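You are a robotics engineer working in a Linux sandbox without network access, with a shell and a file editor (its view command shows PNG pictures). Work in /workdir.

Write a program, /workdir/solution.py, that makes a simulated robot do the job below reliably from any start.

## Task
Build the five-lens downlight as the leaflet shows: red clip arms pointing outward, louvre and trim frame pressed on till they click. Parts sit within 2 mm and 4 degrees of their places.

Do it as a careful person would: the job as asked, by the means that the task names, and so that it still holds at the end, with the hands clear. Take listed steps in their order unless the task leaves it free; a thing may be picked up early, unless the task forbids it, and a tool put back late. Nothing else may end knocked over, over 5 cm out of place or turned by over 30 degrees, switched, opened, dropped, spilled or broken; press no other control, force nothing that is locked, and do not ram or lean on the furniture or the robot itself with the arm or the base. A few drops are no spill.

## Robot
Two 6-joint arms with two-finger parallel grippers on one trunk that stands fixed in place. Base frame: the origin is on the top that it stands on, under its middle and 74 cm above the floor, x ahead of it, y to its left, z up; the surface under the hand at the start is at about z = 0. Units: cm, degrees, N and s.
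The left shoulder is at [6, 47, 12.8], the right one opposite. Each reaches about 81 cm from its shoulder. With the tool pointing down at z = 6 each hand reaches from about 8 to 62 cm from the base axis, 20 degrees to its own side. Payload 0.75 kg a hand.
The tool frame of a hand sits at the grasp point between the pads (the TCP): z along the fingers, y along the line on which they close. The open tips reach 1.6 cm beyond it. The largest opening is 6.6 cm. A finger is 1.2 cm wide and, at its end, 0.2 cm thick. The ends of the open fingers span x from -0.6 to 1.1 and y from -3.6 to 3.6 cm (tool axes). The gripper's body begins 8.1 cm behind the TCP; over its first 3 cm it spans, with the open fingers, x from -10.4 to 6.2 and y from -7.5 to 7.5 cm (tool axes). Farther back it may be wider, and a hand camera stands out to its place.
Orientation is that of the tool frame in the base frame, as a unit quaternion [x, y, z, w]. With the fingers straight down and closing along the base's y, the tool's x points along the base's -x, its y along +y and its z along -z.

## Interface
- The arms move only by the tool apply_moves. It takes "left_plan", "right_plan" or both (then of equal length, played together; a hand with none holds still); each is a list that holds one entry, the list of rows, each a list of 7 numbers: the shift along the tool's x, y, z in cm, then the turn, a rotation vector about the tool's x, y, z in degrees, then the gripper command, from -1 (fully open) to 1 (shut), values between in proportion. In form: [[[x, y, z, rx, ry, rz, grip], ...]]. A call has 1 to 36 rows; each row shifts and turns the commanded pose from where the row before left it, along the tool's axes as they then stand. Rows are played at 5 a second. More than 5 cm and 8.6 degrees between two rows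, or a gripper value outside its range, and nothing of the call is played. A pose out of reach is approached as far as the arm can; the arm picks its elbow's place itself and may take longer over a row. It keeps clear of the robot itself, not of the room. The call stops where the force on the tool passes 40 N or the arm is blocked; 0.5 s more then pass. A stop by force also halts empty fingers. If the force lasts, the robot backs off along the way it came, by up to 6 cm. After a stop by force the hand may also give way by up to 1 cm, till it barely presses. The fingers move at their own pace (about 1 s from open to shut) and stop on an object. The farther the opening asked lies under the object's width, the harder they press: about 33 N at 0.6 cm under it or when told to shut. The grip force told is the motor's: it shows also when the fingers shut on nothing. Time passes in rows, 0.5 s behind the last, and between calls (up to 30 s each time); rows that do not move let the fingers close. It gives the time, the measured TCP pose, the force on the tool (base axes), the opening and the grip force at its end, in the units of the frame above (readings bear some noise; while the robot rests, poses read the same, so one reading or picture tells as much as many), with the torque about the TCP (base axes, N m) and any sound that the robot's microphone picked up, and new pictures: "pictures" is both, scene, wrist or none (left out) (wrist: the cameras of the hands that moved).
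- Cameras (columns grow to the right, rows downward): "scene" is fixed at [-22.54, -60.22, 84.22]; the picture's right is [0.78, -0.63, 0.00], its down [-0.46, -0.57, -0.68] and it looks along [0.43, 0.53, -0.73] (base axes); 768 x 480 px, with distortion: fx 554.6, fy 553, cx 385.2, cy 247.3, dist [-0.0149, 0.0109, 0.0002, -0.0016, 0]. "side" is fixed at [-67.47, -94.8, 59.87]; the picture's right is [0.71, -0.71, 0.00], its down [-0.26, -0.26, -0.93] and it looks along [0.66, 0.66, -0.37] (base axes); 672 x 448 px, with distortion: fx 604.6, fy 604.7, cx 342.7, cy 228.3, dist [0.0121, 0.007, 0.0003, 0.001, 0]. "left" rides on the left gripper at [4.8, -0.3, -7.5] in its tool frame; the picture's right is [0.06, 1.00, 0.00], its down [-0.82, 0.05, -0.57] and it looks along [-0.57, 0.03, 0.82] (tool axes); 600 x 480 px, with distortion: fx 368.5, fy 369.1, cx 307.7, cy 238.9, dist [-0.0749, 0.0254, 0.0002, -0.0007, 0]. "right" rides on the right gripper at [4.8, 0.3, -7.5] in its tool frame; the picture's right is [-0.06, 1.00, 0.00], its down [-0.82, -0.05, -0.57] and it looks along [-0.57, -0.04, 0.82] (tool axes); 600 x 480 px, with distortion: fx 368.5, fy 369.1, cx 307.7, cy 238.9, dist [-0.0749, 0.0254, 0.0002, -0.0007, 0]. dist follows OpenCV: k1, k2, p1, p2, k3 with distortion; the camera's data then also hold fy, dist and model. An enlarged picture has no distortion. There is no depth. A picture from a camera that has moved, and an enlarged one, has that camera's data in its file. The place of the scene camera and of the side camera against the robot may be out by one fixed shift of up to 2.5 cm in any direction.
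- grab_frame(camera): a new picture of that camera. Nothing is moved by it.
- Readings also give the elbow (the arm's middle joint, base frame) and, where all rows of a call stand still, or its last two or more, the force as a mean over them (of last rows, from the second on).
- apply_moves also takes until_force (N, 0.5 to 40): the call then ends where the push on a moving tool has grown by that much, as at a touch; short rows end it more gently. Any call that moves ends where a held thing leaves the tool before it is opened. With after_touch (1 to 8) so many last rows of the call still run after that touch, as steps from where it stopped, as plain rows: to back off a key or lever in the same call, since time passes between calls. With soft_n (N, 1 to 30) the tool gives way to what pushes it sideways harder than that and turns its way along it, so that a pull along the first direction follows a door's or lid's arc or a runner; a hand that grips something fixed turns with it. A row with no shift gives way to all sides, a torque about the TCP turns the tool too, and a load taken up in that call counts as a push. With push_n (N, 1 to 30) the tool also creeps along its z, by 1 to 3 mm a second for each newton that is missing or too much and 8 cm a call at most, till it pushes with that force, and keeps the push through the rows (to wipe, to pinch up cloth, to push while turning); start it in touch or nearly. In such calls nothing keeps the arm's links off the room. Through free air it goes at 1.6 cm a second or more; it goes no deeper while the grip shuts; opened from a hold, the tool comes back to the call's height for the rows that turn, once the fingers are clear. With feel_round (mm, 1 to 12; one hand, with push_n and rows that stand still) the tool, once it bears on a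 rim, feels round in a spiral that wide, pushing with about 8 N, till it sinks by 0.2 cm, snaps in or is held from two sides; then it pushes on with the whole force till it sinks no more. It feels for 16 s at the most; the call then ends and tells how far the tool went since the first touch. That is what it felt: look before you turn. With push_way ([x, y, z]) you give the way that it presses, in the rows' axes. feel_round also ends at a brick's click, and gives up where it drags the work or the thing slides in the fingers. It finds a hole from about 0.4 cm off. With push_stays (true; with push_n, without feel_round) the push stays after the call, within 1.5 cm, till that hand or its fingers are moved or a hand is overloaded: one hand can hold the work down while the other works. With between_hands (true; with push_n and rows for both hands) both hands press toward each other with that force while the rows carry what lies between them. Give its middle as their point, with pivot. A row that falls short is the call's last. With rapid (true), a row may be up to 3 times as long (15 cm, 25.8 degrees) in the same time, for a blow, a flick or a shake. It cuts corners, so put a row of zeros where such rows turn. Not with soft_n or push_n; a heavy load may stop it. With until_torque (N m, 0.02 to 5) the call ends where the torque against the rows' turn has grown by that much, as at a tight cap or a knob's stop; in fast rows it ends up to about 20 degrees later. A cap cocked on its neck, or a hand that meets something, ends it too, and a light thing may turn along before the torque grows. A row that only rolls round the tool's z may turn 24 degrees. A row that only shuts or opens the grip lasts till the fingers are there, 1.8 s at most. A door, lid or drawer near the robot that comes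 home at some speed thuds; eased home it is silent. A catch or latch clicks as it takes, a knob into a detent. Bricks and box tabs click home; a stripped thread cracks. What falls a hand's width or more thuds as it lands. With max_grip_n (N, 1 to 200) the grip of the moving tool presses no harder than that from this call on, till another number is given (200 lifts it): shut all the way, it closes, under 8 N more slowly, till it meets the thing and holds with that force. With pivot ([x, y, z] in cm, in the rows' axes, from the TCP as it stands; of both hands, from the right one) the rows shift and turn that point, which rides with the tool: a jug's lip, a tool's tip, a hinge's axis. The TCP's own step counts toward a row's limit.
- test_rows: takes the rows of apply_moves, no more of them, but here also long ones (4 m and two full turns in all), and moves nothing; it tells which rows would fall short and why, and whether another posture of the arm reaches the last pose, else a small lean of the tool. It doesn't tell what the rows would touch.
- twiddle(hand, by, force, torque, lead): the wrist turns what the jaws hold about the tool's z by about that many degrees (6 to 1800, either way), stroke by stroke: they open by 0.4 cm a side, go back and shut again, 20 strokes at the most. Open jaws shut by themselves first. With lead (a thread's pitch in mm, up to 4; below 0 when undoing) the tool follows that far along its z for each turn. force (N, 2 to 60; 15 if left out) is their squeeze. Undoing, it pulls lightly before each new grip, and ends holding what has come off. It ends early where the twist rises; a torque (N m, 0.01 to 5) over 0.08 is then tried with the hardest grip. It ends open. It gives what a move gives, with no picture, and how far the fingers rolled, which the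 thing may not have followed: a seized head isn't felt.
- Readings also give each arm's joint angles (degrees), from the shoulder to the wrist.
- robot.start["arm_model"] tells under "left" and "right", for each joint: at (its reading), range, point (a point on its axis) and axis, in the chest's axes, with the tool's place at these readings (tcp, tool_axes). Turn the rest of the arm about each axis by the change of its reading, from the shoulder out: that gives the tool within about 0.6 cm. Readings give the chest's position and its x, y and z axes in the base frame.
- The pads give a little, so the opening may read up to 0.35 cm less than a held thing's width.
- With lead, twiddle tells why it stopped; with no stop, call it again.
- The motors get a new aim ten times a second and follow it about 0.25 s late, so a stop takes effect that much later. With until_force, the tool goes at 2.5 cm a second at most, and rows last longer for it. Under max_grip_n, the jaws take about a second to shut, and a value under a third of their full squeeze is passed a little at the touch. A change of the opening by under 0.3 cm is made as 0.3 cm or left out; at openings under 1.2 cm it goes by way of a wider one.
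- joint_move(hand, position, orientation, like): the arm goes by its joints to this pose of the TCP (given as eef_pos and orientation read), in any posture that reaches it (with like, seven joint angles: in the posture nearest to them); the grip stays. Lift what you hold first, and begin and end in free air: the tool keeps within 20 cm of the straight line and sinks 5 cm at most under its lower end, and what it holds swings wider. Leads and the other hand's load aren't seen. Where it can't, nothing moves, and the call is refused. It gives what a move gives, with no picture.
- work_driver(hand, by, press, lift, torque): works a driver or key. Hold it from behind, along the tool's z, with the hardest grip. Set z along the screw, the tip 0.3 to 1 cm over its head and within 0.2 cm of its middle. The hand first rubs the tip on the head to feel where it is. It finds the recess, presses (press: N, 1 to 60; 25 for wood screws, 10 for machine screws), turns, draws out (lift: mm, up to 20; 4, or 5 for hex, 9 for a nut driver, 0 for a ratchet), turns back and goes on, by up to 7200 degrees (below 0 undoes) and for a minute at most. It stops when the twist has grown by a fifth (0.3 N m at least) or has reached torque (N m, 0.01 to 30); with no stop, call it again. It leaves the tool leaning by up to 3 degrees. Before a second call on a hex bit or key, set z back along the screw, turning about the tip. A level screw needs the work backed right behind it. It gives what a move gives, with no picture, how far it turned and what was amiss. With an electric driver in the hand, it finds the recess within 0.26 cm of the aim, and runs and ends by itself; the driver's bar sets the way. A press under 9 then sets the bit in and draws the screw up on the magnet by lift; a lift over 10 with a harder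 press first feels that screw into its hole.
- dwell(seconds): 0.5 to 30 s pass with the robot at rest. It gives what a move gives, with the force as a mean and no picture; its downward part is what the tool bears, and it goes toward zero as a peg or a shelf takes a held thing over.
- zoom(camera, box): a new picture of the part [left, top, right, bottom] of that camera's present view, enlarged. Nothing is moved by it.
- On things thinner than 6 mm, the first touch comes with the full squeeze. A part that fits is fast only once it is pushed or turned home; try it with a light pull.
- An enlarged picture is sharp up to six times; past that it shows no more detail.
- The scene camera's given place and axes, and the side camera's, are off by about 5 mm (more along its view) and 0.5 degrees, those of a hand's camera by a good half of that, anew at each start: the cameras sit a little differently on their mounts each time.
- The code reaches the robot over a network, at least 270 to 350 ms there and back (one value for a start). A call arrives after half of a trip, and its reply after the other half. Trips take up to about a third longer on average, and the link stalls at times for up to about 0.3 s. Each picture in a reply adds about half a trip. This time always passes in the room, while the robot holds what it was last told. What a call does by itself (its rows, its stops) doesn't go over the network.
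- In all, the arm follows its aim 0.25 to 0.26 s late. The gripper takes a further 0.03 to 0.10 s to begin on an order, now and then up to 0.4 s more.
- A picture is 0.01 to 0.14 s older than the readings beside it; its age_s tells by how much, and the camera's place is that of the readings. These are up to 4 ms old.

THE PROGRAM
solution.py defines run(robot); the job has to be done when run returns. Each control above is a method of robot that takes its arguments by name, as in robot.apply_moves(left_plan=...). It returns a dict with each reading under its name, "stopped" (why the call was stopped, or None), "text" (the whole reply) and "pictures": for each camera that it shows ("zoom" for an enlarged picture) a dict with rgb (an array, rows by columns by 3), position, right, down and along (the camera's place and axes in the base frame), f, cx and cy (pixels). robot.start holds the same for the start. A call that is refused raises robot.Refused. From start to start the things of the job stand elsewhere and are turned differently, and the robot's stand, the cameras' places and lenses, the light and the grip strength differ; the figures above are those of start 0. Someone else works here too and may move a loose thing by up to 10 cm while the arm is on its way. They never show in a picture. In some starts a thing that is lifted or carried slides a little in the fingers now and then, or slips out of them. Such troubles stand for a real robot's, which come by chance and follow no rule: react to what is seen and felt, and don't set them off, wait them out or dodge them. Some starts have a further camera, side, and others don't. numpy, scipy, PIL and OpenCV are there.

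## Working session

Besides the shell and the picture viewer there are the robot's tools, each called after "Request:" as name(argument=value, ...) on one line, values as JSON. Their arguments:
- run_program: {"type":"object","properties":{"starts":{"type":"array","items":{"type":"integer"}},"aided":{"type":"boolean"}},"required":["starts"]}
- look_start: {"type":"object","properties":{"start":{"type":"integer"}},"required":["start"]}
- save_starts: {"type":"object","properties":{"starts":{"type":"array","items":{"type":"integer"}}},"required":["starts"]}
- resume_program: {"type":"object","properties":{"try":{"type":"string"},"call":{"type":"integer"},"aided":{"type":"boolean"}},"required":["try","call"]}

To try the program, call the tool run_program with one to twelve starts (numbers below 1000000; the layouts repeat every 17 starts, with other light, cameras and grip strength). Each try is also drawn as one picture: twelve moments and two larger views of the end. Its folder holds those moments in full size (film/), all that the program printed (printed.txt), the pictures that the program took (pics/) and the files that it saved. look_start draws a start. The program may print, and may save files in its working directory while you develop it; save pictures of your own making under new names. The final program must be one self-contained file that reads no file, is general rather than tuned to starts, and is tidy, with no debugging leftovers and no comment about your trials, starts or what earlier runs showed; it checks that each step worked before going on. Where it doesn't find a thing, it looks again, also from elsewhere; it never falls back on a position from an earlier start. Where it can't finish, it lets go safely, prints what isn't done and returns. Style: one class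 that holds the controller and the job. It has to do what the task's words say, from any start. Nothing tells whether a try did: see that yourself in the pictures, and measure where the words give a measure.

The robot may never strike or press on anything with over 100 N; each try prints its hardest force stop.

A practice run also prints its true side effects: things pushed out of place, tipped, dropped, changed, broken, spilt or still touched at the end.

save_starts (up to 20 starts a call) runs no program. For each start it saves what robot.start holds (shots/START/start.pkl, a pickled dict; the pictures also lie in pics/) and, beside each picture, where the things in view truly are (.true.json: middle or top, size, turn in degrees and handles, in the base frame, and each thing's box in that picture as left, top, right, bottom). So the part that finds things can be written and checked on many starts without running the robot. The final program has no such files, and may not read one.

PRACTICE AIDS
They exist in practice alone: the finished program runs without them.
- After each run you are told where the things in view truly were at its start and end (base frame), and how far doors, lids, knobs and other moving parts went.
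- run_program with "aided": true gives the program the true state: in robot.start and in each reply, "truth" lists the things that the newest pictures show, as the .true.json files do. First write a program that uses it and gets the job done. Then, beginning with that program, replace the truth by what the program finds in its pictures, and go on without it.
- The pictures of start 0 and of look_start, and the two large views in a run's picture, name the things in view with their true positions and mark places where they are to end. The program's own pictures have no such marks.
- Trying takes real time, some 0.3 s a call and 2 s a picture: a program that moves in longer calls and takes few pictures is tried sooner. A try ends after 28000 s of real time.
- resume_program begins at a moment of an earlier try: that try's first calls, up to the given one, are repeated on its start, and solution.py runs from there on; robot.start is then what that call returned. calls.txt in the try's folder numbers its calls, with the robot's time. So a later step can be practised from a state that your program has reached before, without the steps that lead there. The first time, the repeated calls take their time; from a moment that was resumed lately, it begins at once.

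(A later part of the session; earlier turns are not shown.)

```bash
cd /workdir; ls; wc -l dev/src/*; cat dev/mk.sh; cat dev/src/h_job.py
```

```text
dev
pics
runs
shots
solution.py
start0
v
   173 dev/src/a_head.py
   287 dev/src/b_shapes.py
   196 dev/src/c_vision.py
   201 dev/src/d_search.py
   293 dev/src/e_motion.py
   331 dev/src/f_sight.py
   146 dev/src/g_plan.py
   563 dev/src/h_job.py
  2190 total
cd /workdir; cat dev/src/*.py dev/${1:-x_dev}.py > solution.py
if [ -n "$2" ]; then echo "CK='$(base64 -w0 $2)'" >> solution.py; else echo "CK=None" >> solution.py; fi
python3 -c "import solution"

    # ---- handling parts

    def choose_grasp(self, hand, thing, extra):
        """The best grasp, given an extra cost for each.  The thing's pose is turned to suit it."""
        poses = thing.pose @ symmetries(thing.kind)
        choices = grasps(thing.kind)[0]
        swing = np.abs(posture(hand, poses[:, None] @ choices) - self.joints(hand)).max(-1)
        cost = self.pick_costs(hand, thing) + extra + np.nan_to_num(swing) / 60
        if cost.min() == np.inf:
            raise Setback(f"the {thing.kind} cannot be gripped as planned")
        row, column = np.unravel_index(cost.argmin(), cost.shape)
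        thing.pose = poses[row]
        return choices[column]

    def balk(self, hand, pose, penalty, spread=25):
        """Make postures within about spread degrees of this pose's less attractive from now on."""
        self.balked.append((hand, posture(hand, pose), penalty, spread))

    def approach(self, hand, thing, extra):
        """Bring the open hand above a thing, look at it, and return the grasp for it."""
        self.make_way_for(hand)
        thing.seen_by = None
        for fold in [1.5] * 15 + [0] * 5:  # the elbow should have room to fold a little further
            grasp = self.choose_grasp(hand, thing, extra)
            self.opening[hand] = min(width_of(thing.kind, thing.pose) + PLAY, FULL_GAP)
            line = thing.pose @ grasp @ np.array([shift(z=z) for z in np.linspace(APPROACH, -0.6, 6)])
            if thing.seen_by and norm(between(self.pose(hand), line[0]) / [1, 1, 1, 5, 5, 5]) < 3.5:
                down = posture(hand, line)
                if np.isfinite(down).all() and self.passable(hand, [*down, *down[::-1] + fold * np.eye(6)[2]]):
                    return grasp
                self.balk(hand, thing.pose @ grasp, 60, 12)
            elif self.travel(hand, line[0]):
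                if thing not in self.take_stock(hand):
                    self.follow(self.view(hand, self.state["pictures"][hand]), thing, 30)
                thing.seen_by = hand
            else:
                self.balk(hand, thing.pose @ grasp, 30)
        raise Setback(f"there is no way to the {thing.kind}")

    def over_carrier(self, pose):
        """How far the fingertips of a hand at this pose are above the top of the lens carrier."""
        tips = box(-0.505, 0.505, -1.3, 1.3, 0, 0)
        return carry(inv(self.body.pose) @ pose, tips)[:, 2].min() - CARRIER_TOP

    def pick(self, hand, thing, extra=0.0):
        """Pick a thing up, steering the fingers round it by the hand's camera."""
        kind, grasp = thing.kind, self.approach(hand, thing, extra)
        self.log("grasp", seen_from(np.eye(4), grasp))
        astray = kind == "lens" and self.on_body(thing.pose)

        def goal(height=0.0):
            pose = thing.pose @ grasp
            floor = floor_under(kind, thing.pose) - 0.1
            lift = floor - carry(pose, finger_shape(self.opening[hand], 9).corners)[:, 2].min()
            return shift(z=max(lift, astray * (0.35 - self.over_carrier(pose)), 0)) @ pose @ shift(z=height)

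        self.balk(hand, goal(), 8)  # taken back once the grasp holds
        for height in (3.0, 0.7):
            self.reach(hand, goal(height), 0.12)
            self.follow(self.look(hand), thing)
        self.settle(hand, goal(0.35), 0.06, 4)
        if self.lower(hand, goal(), 0.15 if astray else 0.3) > 0.45:
            raise Setback(f"the fingers are blocked beside the {kind}")
        self.set_opening(hand, WIDTH[kind] - 1.0)
        thing.propped = kind == "clip" and self.clearance(
            placed_balls(thing.pose, part_balls(kind)), [thing], floor=-9) < 0
        thing.in_hand, thing.misses, self.held[hand] = inv(self.pose(hand)) @ thing.pose, 0, thing
        excess = self.gap(hand) - width_of(kind, thing.pose) + 0.1
        if excess < 0.2 and not on_side(kind, thing.pose):
            thing.in_hand = squared(kind, thing.in_hand)
        if not -0.4 < excess < (0.1 if astray else 0.4 + 2 * abs(grasp[2, 1])):
            self.let_go(hand)
            self.lose(thing)
            raise Setback(f"the fingers missed the {kind}")
        self.lift(hand)
        self.check_hold(hand, self.grab(hand), margin=0.03)
        self.balked.pop()
        self.last_seen = []

    def lift(self, hand):
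        """Lift the part that has just been gripped.  If it lies under a clip's arm, draw it out first."""
        part = self.held[hand]
        balls = placed_balls(part.pose, part_balls(part.kind))
        for clip in self.fitted("clip") if part is not self.body and not self.on_body(part.pose) else ():
            if (norm(balls[:, :2] - mark_of("clip", clip.pose), axis=1) - balls[:, 3]).min() < 1.2:
                self.glide(hand, shift(*4.5 * clip.pose[:2, X], 0.3) @ self.pose(hand), 0.5)
        self.glide(hand, shift(z=5) @ self.pose(hand), 1.0)

    def lose(self, thing):
        """Strike a thing off the list, and remember where to look for it first."""
        self.mislaid |= self.on_body(thing.pose)
        self.last_seen, thing.seen_by = [thing.pose[:2, 3]], None
        if thing in self.things:
            self.things.remove(thing)

    def let_go(self, hand):
        """Open the fingers a little and lift them clear."""
        part, self.held[hand] = self.held[hand], None
        self.note(part.kind, self.pose(hand) @ part.in_hand, part)
        self.set_opening(hand, max(WIDTH[part.kind], self.gap(hand)) + 0.9)
        if part.kind in TOPPLED:  # it leans on the lower finger, and falls as that is drawn out
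            self.glide(hand, self.pose(hand) @ shift(z=4), 0.4)
            self.lose(part)
        self.glide(hand, shift(z=2.5) @ self.pose(hand), 0.6, rest=0)
        self.glide(hand, shift(z=4.5) @ self.pose(hand))

    def lower(self, hand, goal, stride=0.3):
        """Step down to goal, or until something bears or stops the hand.  Returns the height that is left."""
        owed, free_aim = 0.0, self.aim[hand]
        while owed < 0.6:
            error = between(self.pose(hand), goal)
            height = -error[2]
            if height < 0.06:
                return height
            error[2] = -min(height + 0.03, stride)
            error[3:5] -= np.clip(error[3:5], -0.4, 0.4)
            if not self.nudge(hand, error * np.r_[[owed < 0.2] * 2, 1, [owed < 0.2] * 3]):
                return (self.pose(hand) - goal)[2, 3]
            sunk = height - (self.pose(hand) - goal)[2, 3]
            owed = max(owed - error[2] - 1.3 * sunk, 0.0)
            if self.bearing(hand):
                break
            if sunk > 0.08:
                free_aim = self.aim[hand]
        self.play(hand, [free_aim])
        return (self.pose(hand) - goal)[2, 3]

    def press(self, hand, most, sink):
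        """Push straight down, harder and harder up to most newtons, until it clicks or the hand
        has sunk by sink."""
        start, nominal, top = self.aim[hand], self.joints(hand), self.pose(hand)
        give = -np.degrees(np.degrees(jacobian(hand, nominal)[2]) / 100 / STIFFNESS)  # per newton
        trim, clicks = np.zeros(6), self.clicks
        for force in range(4, most + 1, 2):
            if not self.play(hand, [start + give * force + trim]):
                return
            self.log("press", force, between(top, self.pose(hand)), self.state[f"{hand}_wrist_force"])
            if self.clicks > clicks or (top - self.pose(hand))[2, 3] > sink:
                break
            drift = ((self.pose(hand) - top) @ inv(WRIST_TO_PINCH))[:2, 3]
            trim += posture(hand, shift(*-drift) @ top) - nominal
        self.play(hand, np.linspace(self.aim[hand], start, 4)[1:])

    def press_home(self, part):
        """Press with both fingertips on the rim of a part that lies on its seat."""
        top = symmetries(part.kind) @ shift(z=shape_of(part.kind).high[2])
        touches = (top[:, None] @ turn(Y, [0, 6, -6, 12, -12])).reshape(-1, 4, 4)
        costs = np.array([self.pose_costs(hand, part.pose @ touches, self.assembly()) for hand in HANDS])
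        row, column = np.unravel_index(costs.argmin(), costs.shape)
        hand, touch, clicks = HANDS[row], touches[column], self.clicks
        self.see_body(hand)
        self.opening[hand] = PRESSED[part.kind]
        if not self.travel(hand, part.pose @ touch @ shift(z=6)):
            raise Setback(f"there is no way to the {part.kind}")
        for height in (3.0, 0.6):
            self.note("body", self.track(self.look(hand), self.body, 21))
            self.reach(hand, part.pose @ touch @ shift(z=height), 0.1)
        self.lower(hand, shift(z=-0.5) @ part.pose @ touch)
        self.press(hand, 36, 0.5)
        self.glide(hand, shift(z=5) @ self.pose(hand), 1.0)
        part.fast = self.clicks > clicks
        if self.inspect(hand, [part]) or not part.fast:
            raise Setback(f"the {part.kind} did not click")

    def set_down(self, hand, pose):
        """Stand the held part on the table at pose."""
        part = self.held[hand]
        if not self.travel(hand, shift(z=7) @ pose @ inv(part.in_hand)):
            self.balk(hand, pose @ inv(part.in_hand), 30)
            raise Setback(f"there is no way to set the {part.kind} down")
        self.take_stock(hand)
        self.check_hold(hand, self.state["pictures"][hand], strict=False)
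        under = self.known("kit") * int(on_stands(part.kind, pose))
        if self.clearance(placed_balls(pose, part_balls(part.kind)), under, floor=-9) < 0.3:
            raise Setback("something is in the way")
        goal = pose @ inv(part.in_hand)
        self.reach(hand, shift(z=1.2) @ goal, 0.3)
        self.lower(hand, shift(z=-1.5) @ goal)
        self.let_go(hand)
        part.seen_by = None

    def over_seat(self, hand, seat, height=0.0):
        """The hand's pose when its part is that far above a seat."""
        return self.body.pose @ seat @ shift(z=height) @ inv(self.held[hand].in_hand)

    def line_up(self, hand, seat):
        """Find the body exactly, and bring the held part over a seat.  The part hides its seat,
        so the body is seen from both sides, which also cancels errors in the hand's heading."""
        fits = []
        for pause in pauses(self.held[hand].kind):
            if fits:
                self.reach(hand, self.over_seat(hand, seat @ pause), 0.3)
            elif not self.travel(hand, self.over_seat(hand, seat @ pause)):
                self.balk(hand, self.over_seat(hand, seat, HOVER), 30)
                raise Setback("there is no way to the body")
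            picture = self.grab(hand)
            self.check_hold(hand, picture)
            self.body.seen_by = None
            fits.append(self.track(self.view(hand, picture), self.body, steady=True))
            self.note("body", fits[-1]).seen_by = hand
        self.log("two sides", seen_from(fits[1], fits[2]))
        self.note("body", moved(fits[1], between(fits[1], fits[2]) / 2))
        self.reach(hand, self.over_seat(hand, seat, height=HOVER), 0.2)

    def place(self, hand, seat):
        """Put the held part into a seat, given in the body's frame, and let go of it."""
        part, kind, clicks = self.held[hand], self.held[hand].kind, self.clicks
        self.line_up(hand, seat)
        for _ in range(4):
            self.reach(hand, self.over_seat(hand, seat, height=ENTRY[kind] + 0.38), 0.05, 0.8)
            if not self.check_hold(hand, self.grab(hand)):
                break
        else:
            part.misses += 1
            raise Setback(f"the {kind} keeps sliding in the fingers")
        self.log("entry", between(self.pose(hand), self.over_seat(hand, seat)))
        if kind == "lens":  # it is let go before the fingertips touch the carrier and jolt the others
            goal = self.over_seat(hand, seat, height=max(0.15 - self.over_carrier(self.over_seat(hand, seat)), 0.55))
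            if self.lower(hand, shift(z=0.1) @ goal, 0.2) < 0.1:
                self.settle(hand, goal, 0.1, 4)
        else:
            self.lower(hand, self.over_seat(hand, seat, height=-0.15))
        self.check_hold(hand, self.grab(hand), margin=0.12)
        error = seen_from(self.body.pose @ seat, self.pose(hand) @ part.in_hand)
        self.log("lowered", error)
        highest, farthest = RELEASE[kind]
        if error[2] + 0.12 * abs(error[4]) * (kind not in SMALL) > highest or norm(error[:2]) > farthest:
            self.glide(hand, shift(z=4) @ self.pose(hand), 0.8)
            part.misses += 1
            raise Setback(f"the {kind} did not go in")
        if kind == "louvre" and self.clicks == clicks:  # the trim would slip, so it is pressed from above
            self.press(hand, 28, 0.25)
        self.let_go(hand)
        part.fast = kind in PRESSED and self.clicks > clicks
        self.set_seat(part, seat)

    # ---- checking

    def set_seat(self, part, seat):
        """Record that a part is in a seat, or with None, that it is not."""
        part.seat = seat
        self.product = assembled([thing for thing in self.things if thing.seat is not None])
        self.note("body", self.body.pose)

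    def side_view(self, hand, distance=20, steep=20, anew=False, along=0.0):
        """A view of the body from the side, aimed that far along it; with anew, from somewhere
        else than last time.  None if the hand cannot get there."""
        target = standing(*self.body.pose[:2, 3], heading_of(self.body.pose), 3.0) @ shift(along)
        return self.look(hand) if self.face(hand, target, distance, steep, across=True, anew=anew) else None

    def see_body(self, hand):
        """Find the body with a hand's camera."""
        for _ in range(3):
            if not self.search(["body"], self.last_seen):
                break
            body, view = self.body, self.side_view(hand, 20 if self.body.seen_by == hand else 26)
            if view is None:
                break
            try:
                self.note("body", self.track(view, body, 15 if body.seen_by == hand else 60))
                body.seen_by = hand
                return
            except Setback:
                if body not in self.take_stock(hand):
                    self.lose(body)
        raise Setback("the body cannot be seen")

    def fit_body(self, view, parts, reach):
        """The best fit of the body while parts that should be in their seats may be askew or missing."""
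        guesses = variants(view, self.body.pose, (-2, 0, 2), (-0.03, 0, 0.03))
        rest = assembled([thing for thing in self.things if thing.seat is not None and thing not in parts])
        fits = [locate(view, self.product, guesses, reach)]
        if parts[0].kind not in SMALL:  # a long part that is askew draws the fit of the whole along
            in_front = [(shape_of(part.kind), fits[0].pose @ part.seat) for part in parts]
            fits.append(locate(view, rest, guesses + [fits[0].pose], reach, in_front))
        if max(found.support for found in fits) < 0.55:
            fits.append(locate(view, rest, guesses, 45))
        return max(fits, key=lambda found: found.support)

    def judge(self, view, part):
        """How much a view speaks for a part being in its seat (above 0) or against it, and the
        best fit of the part otherwise.  None if the view does not show the seat."""
        shape = shape_of(part.kind)
        rest = assembled([thing for thing in self.things if thing.seat is not None and thing is not part])
        others = [(rest, self.body.pose)]
        found = fit(view, shape, part.pose, others, spread=(0.1, 0.5) if part.kind == "lens" else (0.3, 3.0))
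        if found.share < 0.4:
            return None
        limits = np.array([0.25, 0.25, 0.45 if part.kind in PRESSED else 0.3, 5, 6, 5])
        error = np.abs(seen_from(part.pose, found.pose) / limits).max()
        score = min(found.support - 0.48, 0.3 * (1 - error))
        self.log("judge", part.kind, round(found.support, 2), round(found.share, 2), seen_from(part.pose, found.pose))
        if part.kind == "lens":
            strays = [locate(view, shape, part.pose @ guesses, 3, others, keep=4, reaches=(4, 3, 2, 2), spread=(0.15, 4))
                      for guesses in ASTRAY[:1 if score > 0.2 else None]]
            self.log("   wedged", *[round(stray.support, 2) for stray in strays])
            stray = max((stray for stray in strays if abs(seen_from(part.pose, stray.pose)[X]) < PITCH / 2 + 0.05),
                        key=lambda stray: stray.support, default=found)
            score, found = min(score, found.support - stray.support + 0.03), stray
        elif score < 0:
            slides = (0,) if part.kind == "clip" else (-1, 0, 1)
            guesses = [part.pose @ shift(x, 0, z) for x, z in product(slides, (0.4, 1.0))]
            found = max(found, locate(view, shape, guesses, 15, others), key=lambda f: f.support)
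        if score < 0.08: self.log("   stray", round(found.support, 2), seen_from(part.pose, found.pose))
        return score, found

    def inspect(self, hand, parts, doubt=0.0):
        """Check that parts sit in their seats, if need be from two sides.  Unseats and returns
        those that don't."""
        body, verdicts, pending = self.body, {part: [] for part in parts}, parts
        steep = 50 if any(part.kind == "lens" for part in parts) else 20

        def total(part):
            return sum(score + part.fast for score, _ in verdicts[part]) - doubt

        for eye, anew in product((hand, HANDS[hand == "left"]), (False, True)):
            along = 0.6 * np.mean([part.seat[X, 3] for part in pending]) * (anew or eye != hand)
            view = self.side_view(eye, 20, steep, anew, along)
            if view is None:
                continue
            seen = self.fit_body(view, parts, 15 if body.seen_by == eye else 45)
            self.log("inspect", round(seen.support, 2))
            if seen.support < 0.38:
                with suppress(Setback):
                    self.see_body(eye)
                continue
            self.note("body", seen.pose).seen_by = eye
            for part in pending:
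                verdict = self.judge(view, part)
                if verdict:
                    verdict[1].pose = inv(body.pose) @ verdict[1].pose
                    verdicts[part].append(verdict)
            pending = [part for part in pending if len(verdicts[part]) < 1 + (total(part) < 0.08)]
            if not pending:
                break
        wrong = [part for part in parts if total(part) < 0]
        for part in wrong:
            self.set_seat(part, None)
            best = max((found for _, found in verdicts[part]), key=lambda found: found.support, default=None)
            if best and best.support > 0.45 + 1.6 * doubt:
                part.pose = body.pose @ best.pose
            else:
                self.lose(part)
        return wrong

    def confirm(self, hand, parts):
        wrong = self.inspect(hand, parts)
        self.shaken = False
        if wrong:
            raise Setback(f"a {wrong[0].kind} does not sit right")

    def fitted(self, *kinds):
        return [thing for thing in self.things if thing.kind in kinds and thing.seat is not None]

    # ---- the job

    def free_seats(self, kind):
        taken = [thing.seat[:3, 3] for thing in self.fitted(kind)]
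        return [seat for seat in SEATS[kind] if all(norm(seat[:3, 3] - place) > 1 for place in taken)]

    def to_do(self):
        return [kind for kind in SEATS for _ in self.free_seats(kind)]

    def seek(self, kind, count=1):
        """Search for parts, and stand one up if it has toppled.  Returns whether all were found."""
        for _ in range(4):
            if not self.search([kind] * count, self.last_seen):
                self.fallen.add(kind)
                return False
            if self.known(kind):
                return True
            part = next(thing for thing in self.things if upright(thing.kind) == kind)
            self.pick(self.best_hand(part), part)
            self.put_away()
        raise Setback(f"the {kind} could not be stood up")

    def set_up_body(self):
        """Leave the body where the arms can work on it, or clear such a place and carry it there.
        Returns whether it was moved."""
        body = self.body
        for _ in range(6):
            if body not in self.held.values():
                self.put_away()
            if not self.seek("body"):
                raise Setback("the body was not found")
            site, blockers = self.choose_site()
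            self.log("site", None if site is None else (site[:2, 3], heading_of(site)), [b.kind for b in blockers])
            self.site = body.pose if site is None else site
            if site is None:
                return False
            if not blockers:
                break
            self.pick(self.best_hand(blockers[0]), blockers[0])
        else:
            raise Setback("the place for the body could not be cleared")
        if not self.holder():
            extra = {hand: self.moving_costs(hand, site) for hand in HANDS}
            hand = min(HANDS, key=lambda hand: (self.pick_costs(hand, body) + extra[hand]).min())
            self.pick(hand, body, extra[hand])
        hand, sites = self.holder(), site @ symmetries("body")
        self.set_down(hand, sites[self.pose_costs(hand, sites @ inv(body.in_hand), self.assembly()).argmin()])
        self.see_body(hand)
        return True

    def check_seats(self, kind, doubt):
        """See whether a part that has gone missing lies in or on a free seat."""
        places, seats = self.last_seen, self.free_seats(kind)
        strays = [Thing(kind, self.body.pose @ seat) for seat in seats]
        for stray, seat in zip(strays, seats):
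            self.things.append(stray)
            self.set_seat(stray, seat)
        self.inspect(self.body.seen_by or "left", strays, doubt)
        self.last_seen, self.mislaid = places, False

    def find(self, kind):
        """Make sure that the loose parts of this kind are known, or have fallen into their seats."""
        if not self.seek("body"):
            raise Setback("the body was not found")
        if self.mislaid and not any(self.on_body(thing.pose) for thing in self.known(kind)):
            self.check_seats(kind, 0.1)
        if self.free_seats(kind) and not self.seek(kind, len(self.free_seats(kind))):
            self.check_seats(kind, 0.02)
            if self.free_seats(kind) and not self.known(kind):
                raise Setback(f"no {kind} was found")

    def fetch(self, kind):
        """Pick up a part of this kind, if possible with a grasp that lets it be fitted, or else
        move the body first."""
        body, options = self.body, []
        fitting = {hand: np.min([self.direct_costs(hand, kind, body.pose @ seat)
                                 for seat in self.free_seats(kind)], 0) for hand in HANDS}
        astray = [thing for thing in self.known(kind) if np.all(np.abs(inv(body.pose) @ thing.pose)[:2, 3] < [12, 2])]
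        for hand, thing in product(HANDS, astray or self.known(kind)):
            extra = np.minimum(fitting[hand], 40)
            options.append(((self.pick_costs(hand, thing) + extra).min() - (body.seen_by == hand), hand, thing, extra))
        cost, hand, thing, extra = min(options, key=lambda option: option[0])
        awkward = min(costs.min() for costs in fitting.values()) > HOPELESS or kind == "board" and cost > 39
        if awkward and self.persist(self.set_up_body):
            return
        self.log("fetch", kind, hand, round(cost, 1), thing.pose[:3, 3])
        if cost == np.inf:
            places = [thing.pose[:2, 3] for thing in self.known(kind)]
            self.search([kind] * (len(places) + 1), places)
            raise Setback(f"the {kind} is out of reach")
        if cost < 39 and body.seen_by != hand:
            self.see_body(hand)
        self.pick(hand, thing, extra)

    def add(self, kind):
        """Fit one part of this kind, by way of the table if it needs a new grasp."""
        for _ in range(5):
            if not self.holder():
                self.find(kind)
                if not self.free_seats(kind):
                    return
                self.fetch(kind)
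            if not self.holder():
                continue
            hand, body = self.holder(), self.body
            part, seats = self.held[hand], self.free_seats(kind)
            grasp = inv(part.in_hand)
            self.log("in hand", seen_from(np.eye(4), grasp), self.gap(hand))
            usable = suits(kind, grasp, spare=1.0) and part.misses < 3 and not part.propped
            if kind in PRESSED and self.shaken:
                self.confirm(hand, self.fitted("clip") + self.fitted("lens") * (kind == "louvre"))
            if usable and body.seen_by != hand and min(
                    self.place_costs(hand, kind, body.pose @ seat, grasp[None]).min() for seat in seats) < HOPELESS:
                self.see_body(hand)
            cost = np.array([self.place_costs(hand, kind, body.pose @ seat, grasp[None])[:, 0] for seat in seats])
            if usable and cost.min() < HOPELESS:
                cost += np.abs(symmetries(kind, True)[:, 0, 1]) * 3
                number, variant = np.unravel_index(cost.argmin(), cost.shape)
                self.place(hand, seats[number] @ symmetries(kind, True)[variant])
                self.confirm(hand, self.fitted(*SMALL) if kind in SMALL and not self.free_seats(kind) else [part])
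                return
            self.set_down(hand, self.choose_rest(hand, seats))
        raise Setback(f"no grasp of the {kind} lets it be fitted")

    def next_step(self):
        """Do what comes next in the leaflet's order, given what is done."""
        part = self.holder() and self.held[self.holder()]
        loose = [thing for thing in self.fitted(*PRESSED) if not thing.fast]
        if part is self.body:
            self.set_up_body()
        elif part and part.kind != self.undone()[0]:
            self.put_away()
        elif loose:
            self.press_home(loose[0])
        else:
            self.add(self.to_do()[0])

    def undone(self):
        return [thing.kind for thing in self.fitted(*PRESSED) if not thing.fast] + self.to_do()

    def recover(self):
        """After a setback, lift the hands clear and forget what they no longer hold."""
        self.shaken = True
        for hand in HANDS:
            part = self.held[hand]
            if self.dropped(hand):
                self.held[hand] = None
                self.lose(part)
                self.fallen.add(upright(part.kind))
                self.last_seen, self.mislaid = [self.pose(hand)[:2, 3]], True
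            if self.pose(hand)[2, 3] < 9:
                self.glide(hand, shift(z=10 - self.pose(hand)[2, 3]) @ self.pose(hand), 1.0)

    def look_anew(self):
        """Forget the loose things, in case one of them was mistaken, and look for them again."""
        for thing in self.things:
            thing.evidence = 0.0
        self.things = [thing for thing in self.things if thing.kind not in SEATS or thing.seat is not None
                       or self.carried(thing) or self.on_body(thing.pose)]
        self.balked = []
        self.look_round()

    def persist(self, step, *arguments, tries=9):
        """Carry out a step, and try it again after a setback."""
        for attempt in range(tries):
            try:
                if attempt in (4, 7):
                    self.look_anew()
                return step(*arguments)
            except Setback as setback:
                print(f"Setback: {setback}.")
                self.recover()
                if attempt == tries - 1:
                    raise

    def put_away(self):
        """Set down whatever is still held, gently, wherever there is room."""
        hand = self.holder()
        if hand:
            self.set_down(hand, self.choose_rest(hand, []))

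    def build(self):
        """Do the whole job, and say what is left undone if that proves impossible."""
        with suppress(Setback):
            self.persist(self.survey)
            self.persist(self.search, ["body"] + self.to_do())
            self.persist(self.set_up_body)
            for _ in range(30):
                if self.undone():
                    self.persist(self.next_step)
            if not self.undone():
                self.inspect(self.body.seen_by or "left", self.fitted("clip"))
        with suppress(Setback):
            self.persist(self.put_away, tries=3)
        for hand in HANDS:
            if self.held[hand] and self.park(hand):
                with suppress(Setback):
                    self.lower(hand, shift(z=-self.pose(hand)[2, 3]) @ self.pose(hand), 0.5)
                self.let_go(hand)
            self.park(hand)
        print("Not done: " + ", ".join(self.undone()) if self.undone() else "The downlight is built.")

    def log(self, *words):
        pass


def run(robot):
    Downlight(robot).build()
```

```bash
cd /workdir; cat dev/src/a_head.py dev/src/b_shapes.py
```

```text
"""Assemble the five-lens downlight with two arms and their hand cameras.

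Lengths are in cm, angles in degrees, and poses are 4 x 4 matrices in the base
frame.  A hand's pose is that of its pinch frame: the origin lies between the
very ends of the fingers, z points up to the wrist and x towards the camera.
A part's frame has x along its length and z up, as it stands in the product.
"""
import re
from contextlib import suppress
from dataclasses import dataclass
from functools import lru_cache
from itertools import product
from types import SimpleNamespace

import cv2
import numpy as np
from numpy.linalg import inv, norm
from scipy.linalg import null_space
from scipy.spatial import ConvexHull
from scipy.spatial.transform import Rotation

X, Y, Z = 0, 1, 2
HANDS = ("left", "right")


# ---------------------------------------------------------------- rigid motions

def shift(x=0.0, y=0.0, z=0.0):
    pose = np.eye(4)
    pose[:3, 3] = x, y, z
    return pose


def turn(axis, degrees):
    """A turn about X, Y or Z, or a stack of them for an array of angles."""
    angle = np.radians(degrees)
    pose = np.tile(np.eye(4), np.shape(angle) + (1, 1))
    i, j = (axis + 1) % 3, (axis + 2) % 3
    pose[..., i, i] = pose[..., j, j] = np.cos(angle)
    pose[..., j, i] = np.sin(angle)
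    pose[..., i, j] = -np.sin(angle)
    return pose


def moved(pose, step):
    """The pose after a shift and a turn about its origin, both in base axes."""
    result = shift(*(pose[:3, 3] + step[:3]))
    result[:3, :3] = Rotation.from_rotvec(step[3:], degrees=True).as_matrix() @ pose[:3, :3]
    return result


def between(start, end):
    """The step for which moved(start, step) is end."""
    rotation = Rotation.from_matrix(end[:3, :3] @ start[:3, :3].T)
    return np.r_[end[:3, 3] - start[:3, 3], rotation.as_rotvec(degrees=True)]


def seen_from(frame, pose):
    """The step from frame to pose, in the frame's own axes."""
    return between(np.eye(4), inv(frame) @ pose)


def carry(pose, points):
    """Points of a frame (or of a stack of frames) in the outer frame."""
    return points @ np.swapaxes(pose[..., :3, :3], -1, -2) + pose[..., None, :3, 3]


def tilt_of(pose):
    return np.degrees(np.arccos(np.clip(pose[..., 2, 2], -1, 1)))


def heading_of(pose):
    return np.degrees(np.arctan2(pose[1, 0], pose[0, 0]))


def standing(x, y, heading, z=0.0):
    return shift(x, y, z) @ turn(Z, heading)


# ------------------------------------------------------------------------- arms

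SHOULDER = {"left": (6.0, 47.0, 12.8), "right": (6.0, -47.0, 12.8)}
ELBOW = (6.0, 0.0, 30.0)
FOREARM = 30.0
TOOL_TO_PINCH = shift(0.365, 0, 1.65) @ turn(X, 180)
WRIST_TO_PINCH = shift(19.97) @ turn(Y, 90) @ TOOL_TO_PINCH
# Turned further inwards than this, the waist brings the arm against its own foot.
JOINT_LOW = {"left": [-75, -60, -68, -150, 12, -171], "right": [-48, -60, -68, -150, 12, -171]}
JOINT_HIGH = {"left": [48, 68, 84, 150, 123, 171], "right": [75, 68, 84, 150, 123, 171]}
DEAD_BAND = np.array([0.33, 0.7, 0.5, 0.1, 0.1, 0.3])  # lost to friction, each way
STIFFNESS = np.array([43.0, 265.0, 227.0, 10.0, 37.0, 10.0])  # N m per radian
FULL_GAP = 6.6

# Balls (x, y, z, radius) that cover the links, each in its link's frame.
UPPER_ARM_BALLS = np.array([[0, 0, z, 4.5] for z in (10, 16, 22)]
                           + [[x, y, 30, 3.2] for x in (0.5, 6) for y in (-2.5, 2.5)])
FOREARM_BALLS = np.array([[x, 0, 0, 4.0] for x in (5, 10, 15, 20, 25, 30)])
GRIPPER_BALLS = np.array(
    [[-0.4, y, 12.0, 2.7] for y in (-5, -2, 2, 5)]
    + [[x, y, 12.2, 2.7] for x in (-4.5, -8.2) for y in (-1.5, 1.5)]
    + [[4.0, 0, 11.0, 2.2], [-0.4, 0, 16.5, 3.5], [-5.0, 0, 16.0, 3.0]])


def link_poses(hand, joints):
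    """Poses of upper arm, forearm and hand for one posture or a stack of them."""
    q = np.moveaxis(joints, -1, 0)
    upper = shift(*SHOULDER[hand]) @ turn(Z, q[0]) @ turn(Y, q[1])
    fore = upper @ shift(*ELBOW) @ turn(Y, q[2])
    wrist = fore @ shift(FOREARM) @ turn(X, q[3]) @ turn(Y, q[4]) @ turn(X, q[5])
    return upper, fore, wrist @ WRIST_TO_PINCH


def hand_pose(hand, joints):
    return link_poses(hand, joints)[2]


def posture(hand, pose, reached=False):
    """Elbow-up joint angles for hand poses; NaN where they are out of reach, unless
    the arm is known to have reached them."""
    wrist = pose @ inv(WRIST_TO_PINCH)
    x, y, z = np.moveaxis(wrist[..., :3, 3] - SHOULDER[hand], -1, 0)
    out, upper = np.hypot(x, y), norm(ELBOW)
    span = np.hypot(out, z)
    cosine = (upper ** 2 + span ** 2 - FOREARM ** 2) / (2 * upper * span)
    rise = np.arctan2(z, out) + np.arccos(np.where(cosine < 1, cosine, 1 if reached else np.nan))
    waist = np.degrees(np.arctan2(y, x))
    shoulder = np.degrees(np.arctan2(ELBOW[2], ELBOW[0]) - rise)
    dip = -np.degrees(np.arctan2(z - upper * np.sin(rise), out - upper * np.cos(rise)))
    m = turn(Y, -dip) @ turn(Z, -waist) @ wrist
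    angles = [np.arctan2(m[..., 1, 0], -m[..., 2, 0]), np.arccos(np.clip(m[..., 0, 0], -1, 1)),
              np.arctan2(m[..., 0, 1], m[..., 0, 2])]
    return np.stack([waist, shoulder, dip - shoulder, *np.degrees(angles)], -1)


def joint_room(hand, joints):
    """Degrees left to the nearest joint limit; negative beyond it or out of reach."""
    room = np.minimum(joints - JOINT_LOW[hand], JOINT_HIGH[hand] - joints).min(-1)
    return np.nan_to_num(room, nan=-1.0)


def jacobian(hand, joints):
    """The hand's step for one degree of each joint."""
    poses = hand_pose(hand, joints + np.vstack([np.zeros(6), np.eye(6) * 1e-3]))
    return np.array([between(poses[0], pose) for pose in poses[1:]]).T * 1e3


def placed_balls(pose, balls):
    centres = carry(pose, balls[:, :3])
    return np.concatenate([centres, np.broadcast_to(balls[:, 3:], centres[..., :1].shape)], -1)


def arm_balls(hand, joints, extra=None):
    """Balls that cover an arm, and extra ones that ride in its hand."""
    riding = GRIPPER_BALLS if extra is None else np.vstack([GRIPPER_BALLS, extra])
    links = zip(link_poses(hand, joints), (UPPER_ARM_BALLS, FOREARM_BALLS, riding))
    return np.concatenate([placed_balls(pose, balls) for pose, balls in links], -2)


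def finger_corners(gap, side, low, high):
    """Corners of a stretch of a finger, which widens towards the wrist."""
    return np.array([[x, side * (gap / 2 + y), z] for z in (low, high)
                     for x in (-0.505 - 0.164 * z, 0.505 + 0.229 * z)
                     for y in (0, 0.15 + 0.327 * z)])


def finger_balls(gap):
    """Small balls that line both fingers."""
    balls = []
    for side, z in product((1, -1), (0.1, 0.5, 1.0, 1.7, 2.6, 4.0, 6.0, 8.0)):
        radius = min(0.08 + 0.165 * z, 1.0)
        for x in np.linspace(radius - 0.505 - 0.164 * z, 0.505 + 0.229 * z - radius, 3):
            balls.append([x, side * (gap / 2 + radius), z, radius])
    return np.array(balls)


# ----------------------------------------------------------------------- shapes

WHITE, BLACK, BEIGE, YELLOW, RED, STEEL, SHADE, GREY, GREEN, DARK, GLASS = range(11)
PALETTE = np.array([[235, 232, 225], [84, 82, 82], [225, 205, 155], [240, 180, 40], [225, 65, 45],
                    [92, 88, 80], [95, 95, 85], [140, 138, 140], [74, 110, 87], [30, 30, 30],
                    [170, 172, 172]], float)
PITCH = 2.7
STATIONS = PITCH * np.arange(-2, 3)
SIDES = (1, -1)


def box(x0, x1, y0, y1, z0, z1):
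    return np.array(list(product((x0, x1), (y0, y1), (z0, z1))), float)


def cone(bottom_radius, top_radius, z0, z1, x=0.0, facets=20):
    angle = np.arange(facets) * 2 * np.pi / facets
    circle = np.c_[np.cos(angle), np.sin(angle), 0 * angle] * 2 / (1 + np.cos(np.pi / facets))
    return np.vstack([circle * bottom_radius + [x, 0, z0], circle * top_radius + [x, 0, z1]])


def walls(outer, inner, z0, z1):
    """Four boxes that frame an opening; outer and inner are half length and half width."""
    (x, y), (a, b) = outer, inner
    return ([box(-x, x, s * b, s * y, z0, z1) for s in SIDES]
            + [box(s * a, s * x, -b, b, z0, z1) for s in SIDES])


def painted(colour, solids):
    return [(corners, colour) for corners in solids]


def body_solids():
    solids = [box(-7.2, 7.2, -1.7, 1.7, 0, 1.77)]
    for end in SIDES:
        solids.append(box(end * 7.02, end * 7.2, -1.7, 1.7, 1.77, 2.8))
        solids += [box(end * 1.3, end * 7.02, s * 1.52, s * 1.7, 1.77, 2.8) for s in SIDES]
        solids += [wall + [end * 7.65, 0, 0] for wall in walls((0.45, 1.03), (0.16, 0.74), 0, 2.06)]
    return painted(WHITE, solids)


def board_solids():
    diodes = [cone(0.28, 0.28, 0.16, 0.29, x, 10) for x in STATIONS]
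    return painted(WHITE, [box(-6.8, 6.8, -1.3, 1.3, 0, 0.16)]) + painted(YELLOW, diodes)


def carrier_solids():
    holes = [cone(0.975, 0.975, 1.29, 1.303, x) for x in STATIONS]
    return painted(BEIGE, [box(-6.85, 6.85, -1.35, 1.35, 0, 1.3)]) + painted(SHADE, holes)


def lens_solids():
    return painted(GLASS, [cone(1.19, 1.18, 0.98, 1.6), cone(0.47, 0.95, 0, 0.98)])


def clip_solids():
    arm = shift(z=0.38) @ turn(Y, -5)
    sleeve = np.vstack([box(1.91, 3.51, -0.85, 0.85, -0.09, 0.09),
                        box(1.99, 3.43, -0.77, 0.77, -0.18, 0.18)])
    wires = [carry(arm, box(0.2, 1.91, s * 0.57, s * 0.72, -0.075, 0.075)) for s in SIDES]
    coil = carry(turn(X, 90), cone(0.48, 0.48, -0.8, 0.8, facets=14))
    blade = box(-0.38, -0.18, -0.7, 0.7, -1.82, -0.38)
    return painted(RED, [carry(arm, sleeve)]) + painted(STEEL, [coil, blade] + wires)


def louvre_solids():
    def ribs(opening, z):
        """The sides and cross pieces between the five funnels, cut at a height."""
        ends = np.r_[-7.2, (STATIONS[:, None] + [-opening, opening]).ravel(), 7.2].reshape(-1, 2)
        return ([box(-7.2, 7.2, s * opening, s * 1.7, z, z) for s in SIDES]
                + [box(*span, -opening, opening, z, z) for span in ends])

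    funnels = [np.vstack(cuts) for cuts in zip(ribs(0.895, 1.2), ribs(1.245, 2.6))]
    return painted(BLACK, walls((7.2, 1.7), (6.9, 1.4), 0, 1.2) + funnels)


def trim_solids():
    return painted(WHITE, walls((8.15, 2.7), (6.65, 1.25), 0.92, 1.2)
                   + walls((7.45, 1.95), (7.25, 1.75), 0, 0.92))


def kit_solids():
    solids = [box(-11, 11, -8.5, 8.5, 0, 0.6), box(-10.3, 10.3, 4.0, 7.65, 0.6, 1.7)]
    solids += [box(s * 1.9, s * 2.8, -6.6, -4.5, 0.6, 1.9) for s in SIDES]
    solids += [box(s * 4.1, s * 4.9, -1.9, 1.9, 0.6, 1.5) for s in SIDES]
    holes = [cone(1.0, 1.0, 1.69, 1.703, x, 14) + [0, 5.83, 0] for x in 4.22 * np.arange(-2, 3)]
    return painted(GREY, solids) + painted(SHADE, holes)


def leaflet_solids():
    return painted(WHITE, [carry(turn(Y, 27.2), box(0, 0.1, -21, 21, 0, 29.7))])


SOLIDS = {"body": body_solids, "board": board_solids, "carrier": carrier_solids,
          "lens": lens_solids, "clip": clip_solids, "louvre": louvre_solids,
          "trim": trim_solids, "kit": kit_solids, "leaflet": leaflet_solids}
# A part that is dropped may roll over by these angles.  It then counts as a kind of its own.
TOPPLED = {"toppled body": 90, "toppled carrier": 90, "toppled louvre": 90,
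           "overturned body": 180, "overturned louvre": 180}


def upright(kind):
    return kind.split()[-1]


def make_shape(solids, spacing=0.2, stations=False):
    """Faces of convex solids for ray casting, and points along their edges."""
    planes, colours, owners, marks = [], [], [], []
    for number, (corners, colour) in enumerate(solids):
        hull = ConvexHull(corners)
        _, first, face = np.unique(hull.equations.round(5) + 0.0, axis=0,
                                   return_index=True, return_inverse=True)
        planes.append(hull.equations[first])
        colours += [colour] * len(first)
        owners += [number] * len(first)
        for i, k in product(range(len(hull.simplices)), range(3)):
            j = hull.neighbors[i, k]
            if j > i and face[i] != face[j]:
                a, b = corners[np.delete(hull.simplices[i], k)]
                count = max(1, round(norm(b - a) / spacing))
                sides = np.r_[(b - a) / norm(b - a), hull.equations[i, :3], hull.equations[j, :3]]
                marks += [np.r_[a + (b - a) * (n + 0.5) / count, sides] for n in range(count)]
    marks, owners = np.array(marks), np.array(owners)
    corners = np.vstack([corners for corners, _ in solids])
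    return SimpleNamespace(
        solids=solids, planes=np.vstack(planes), colours=np.array(colours), owners=owners, corners=corners,
        points=marks[:, :3], tangents=marks[:, 3:6], normals=(marks[:, 6:9], marks[:, 9:]),
        low=corners.min(0), high=corners.max(0), stations=stations)


@lru_cache
def shape_of(kind):
    if kind in TOPPLED:
        shape = shape_of(upright(kind))
        lying = resting(upright(kind), turn(X, TOPPLED[kind]) @ shift(z=-shape.high[Z] / 2))
        return make_shape([(carry(lying, corners), colour) for corners, colour in shape.solids])
    spacing = {"lens": 0.1, "clip": 0.07, "kit": 0.5, "leaflet": 1.0}.get(kind, 0.2)
    return make_shape(SOLIDS[kind](), spacing, kind in ("board", "carrier", "louvre"))


def assembled(parts):
    """The shape of the body with parts in their seats."""
    added = [(carry(part.seat, corners), colour) for part in parts for corners, colour in shape_of(part.kind).solids]
    return make_shape(shape_of("body").solids + added, 0.15, bool(parts))


def finger_shape(gap, spacing):
    return make_shape(painted(DARK, [finger_corners(gap, side, 0, 4) for side in SIDES]), spacing)


def cast(shape, pose, origin, rays):
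    """Where rays first meet a shape, in ray lengths, and the faces that they meet."""
    planes = shape.planes @ inv(pose)
    above = planes @ np.r_[origin, 1] + 1e-9
    order = np.lexsort((above < 0, shape.owners))  # solid by solid, the front faces first
    nearness = np.float32(planes[order, :3] / -above[order, None]) @ np.float32(rays.T)
    ends = np.cumsum(np.bincount(2 * shape.owners + (above < 0)))
    best, faces = np.full(len(rays), 1e-9, np.float32), np.zeros(len(rays), int)
    for front, back, end in zip([0, *ends[1::2]], ends[::2], ends[1::2]):
        if back > front:
            entry = nearness[front:back].min(0)
            hit = np.flatnonzero(entry > np.maximum(nearness[back:end].max(0), best))
            best[hit], faces[hit] = entry[hit], front + nearness[front:back, hit].argmin(0)
    return np.where(best > 1e-8, 1 / best, np.inf), order[faces]


# The seats of the parts in the body's frame, in the leaflet's order.
SEATS = {"board": [shift(z=1.8)], "carrier": [shift(z=1.98)],
         "lens": [shift(x, 0, 2.32) for x in STATIONS],
         "clip": [turn(Z, angle) @ shift(7.95, 0, 2.6) for angle in (0, 180)],
         "louvre": [shift(z=2.8)], "trim": [shift(z=4.48)]}
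# How high above its seat a part begins to go in, and how high and far aside it may be let go.
ENTRY = {"board": 1.08, "carrier": 0.92, "lens": 1.03, "clip": 1.32, "louvre": 0.95, "trim": 0.92}
RELEASE = {"board": (0.93, 0.35), "carrier": (0.4, 0.3), "lens": (0.88, 0.4), "clip": (1.17, 0.28),
           "louvre": (0.8, 0.35), "trim": (0.77, 0.35)}
CARRIER_TOP = 3.28
SMALL = ("lens", "clip")
PRESSED = {"louvre": 2.75, "trim": 3.0}  # the opening at which the fingertips bear on the rim
WIDTH = {"body": 3.4, "board": 2.6, "carrier": 2.7, "lens": 2.4, "clip": 1.6, "louvre": 3.4, "trim": 5.4}
# The point of a part that the pads close on (x, z), and how far the fingertips reach past it.
PINCH = {"body": (0, 1.15, 0.6), "board": (0, 0.08, 0.5), "carrier": (0, 0.78, 0.5),
         "lens": (0, 1.31, 0.52), "clip": (0.12, 0, 0.45), "louvre": (0, 1.6, 0.7), "trim": (0, 1.06, 0.8)}
# How the hand may lean along a part for the fingers to stay clear as it is fitted.
LEAN = {"body": (-60, 60), "board": (-15, 15), "carrier": (-15, 15), "lens": (-30, 30),
        "clip": (-5, 25), "louvre": (-10, 10), "trim": (-10, 10)}


def resting(kind, attitude):
    """A part's pose when it lies on level ground in that attitude."""
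    return shift(z=-carry(attitude, shape_of(kind).corners)[:, 2].min()) @ attitude


WIDTH.update({kind: 2 * shape_of(kind).high[Y] for kind in TOPPLED})
PINCH.update({kind: (0, shape_of(kind).high[Z] - 0.3, 0.9) for kind in TOPPLED})


def on_stands(kind, pose):
    """Whether this is the LED board, lying on the two stands of the kitting board."""
    return kind == "board" and 1.0 < pose[2, 3] < 2.2 and tilt_of(pose) < 5


def on_side(kind, pose):
    """Whether this is a clip that lies on its side.  It is then gripped from end to end."""
    return kind == "clip" and abs(pose[2, Y]) > 0.7


def width_of(kind, pose):
    return 4.65 if on_side(kind, pose) else WIDTH[kind]


def floor_under(kind, pose):
    """How low the fingertips may go beside a part."""
    return carry(pose, shape_of(kind).corners)[:, 2].min() - 1.0 * on_stands(kind, pose)


@lru_cache
def bounds_of(kind):
    """Convex hulls, as planes, that together enclose a thing."""
    shape = shape_of(kind)
    groups = [box(*np.c_[shape.low, shape.high].ravel())]
    if kind == "kit":
        groups = [corners for corners, colour in shape.solids if colour == GREY]
    elif kind == "leaflet":  # with a berth higher up, since its place is only roughly known
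        groups = [np.vstack([box(0, 19.3, -21, 21, 0, 0), box(2.4, 19.3, -22.5, 22.5, 8, 8),
                             box(12.7, 15, -22.5, 22.5, 28, 28)])]
    return [np.unique(ConvexHull(corners).equations.round(5), axis=0) for corners in groups]


@lru_cache
def part_balls(kind):
    """A row of balls that covers a part."""
    shape = shape_of(kind)
    _, y, z = (shape.low + shape.high) / 2
    radius = norm((shape.high - shape.low)[1:]) / 2
    ends = shape.low[0] + radius / 2, shape.high[0] - radius / 2
    return np.array([[x, y, z, radius] for x in np.linspace(*ends, 7)])


def symmetries(kind, seated=False):
    """Turns that leave a part as it is; in its seat, those that leave room for the fingers."""
    if kind == "lens":
        return turn(Z, np.array([0, 20, -20, 180, 200, 160]) if seated else np.arange(0, 360, 15))
    return turn(Z, np.array([0] if kind == "clip" or kind in TOPPLED else [0, 180]))


@lru_cache
def grasps(kind):
    """Hand poses in a part's frame, and how awkward each is."""
    x, z, depth = PINCH[kind]
    slides = (0,) if kind in SMALL else (0, 2.5, -2.5, 4.5, -4.5, 5.8, -5.8)[kind == "toppled body":]
    leans = range(-75, 61, 5) if kind == "clip" else range(-60, 61, 10)
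    flips = (0,) if len(symmetries(kind)) > 1 else (0, 180)
    square = product(slides, leans, flips, (0,), (depth, 0.1) if kind == "board" else (depth,))
    rolled = product(slides[:1] + slides[-2:], range(-60, 61, 20), flips, (-32, -24, -16, 16, 24, 32), (depth,))
    poses, costs = [], []
    for slide, lean, flip, roll, past in dict.fromkeys([*square, *rolled]):
        poses.append(shift(x + slide, 0, z) @ turn(Y, lean) @ turn(X, roll) @ turn(Z, flip) @ shift(z=-past))
        costs.append(abs(slide) / 2 + abs(lean) / (4 if kind in PRESSED else 10) + flip / 90
                     + abs(roll) + 20 * (depth - past))
    for flip, lean in product((90, -90), (-60, -50, -40, 45, 55, 65, 74)) if kind == "clip" else ():
        poses.append(turn(Y, -34) @ shift(1.0, 0, -1.3) @ turn(Z, flip) @ turn(Y, lean) @ shift(z=-depth))
        costs.append(abs(lean - 55) / 20)
    return np.array(poses), np.array(costs)


def squared(kind, in_hand):
    """A part's pose in the hand once the pads have turned it square and centred it."""
    pivot = shift(z=PINCH[kind][2])
    pose = pivot.copy()
    pose[:3, :3] = Rotation.align_vectors([0, np.sign(in_hand[Y, Y]), 0], in_hand[:3, Y])[0].as_matrix()
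    pose = pose @ inv(pivot) @ in_hand
    pose[Y, 3] = 0.0
    return pose


def suits(kind, grasp, spare=0.0):
    """Whether a part can be fitted with that grasp; spare widens the limits."""
    x, z, depth = PINCH[kind]
    pinched = (grasp @ shift(z=depth))[..., :3, 3] - [x, 0, z]
    lean = np.degrees(np.arctan2(grasp[..., 0, 2], grasp[..., 2, 2]))
    low, high = LEAN[kind]
    return ((np.abs(pinched[..., 0]) < 0.01 + (0.3 if kind in SMALL else 0.6) * spare)
            & (pinched[..., 2] > -0.01 - 0.45 * spare) & (pinched[..., 2] < depth - 0.05)
            & (norm(grasp[..., ::2, Y], axis=-1) < 0.01 + 0.12 * spare)
            & (lean > low - 0.1 - 7 * spare) & (lean < high + 0.1 + 7 * spare))
```

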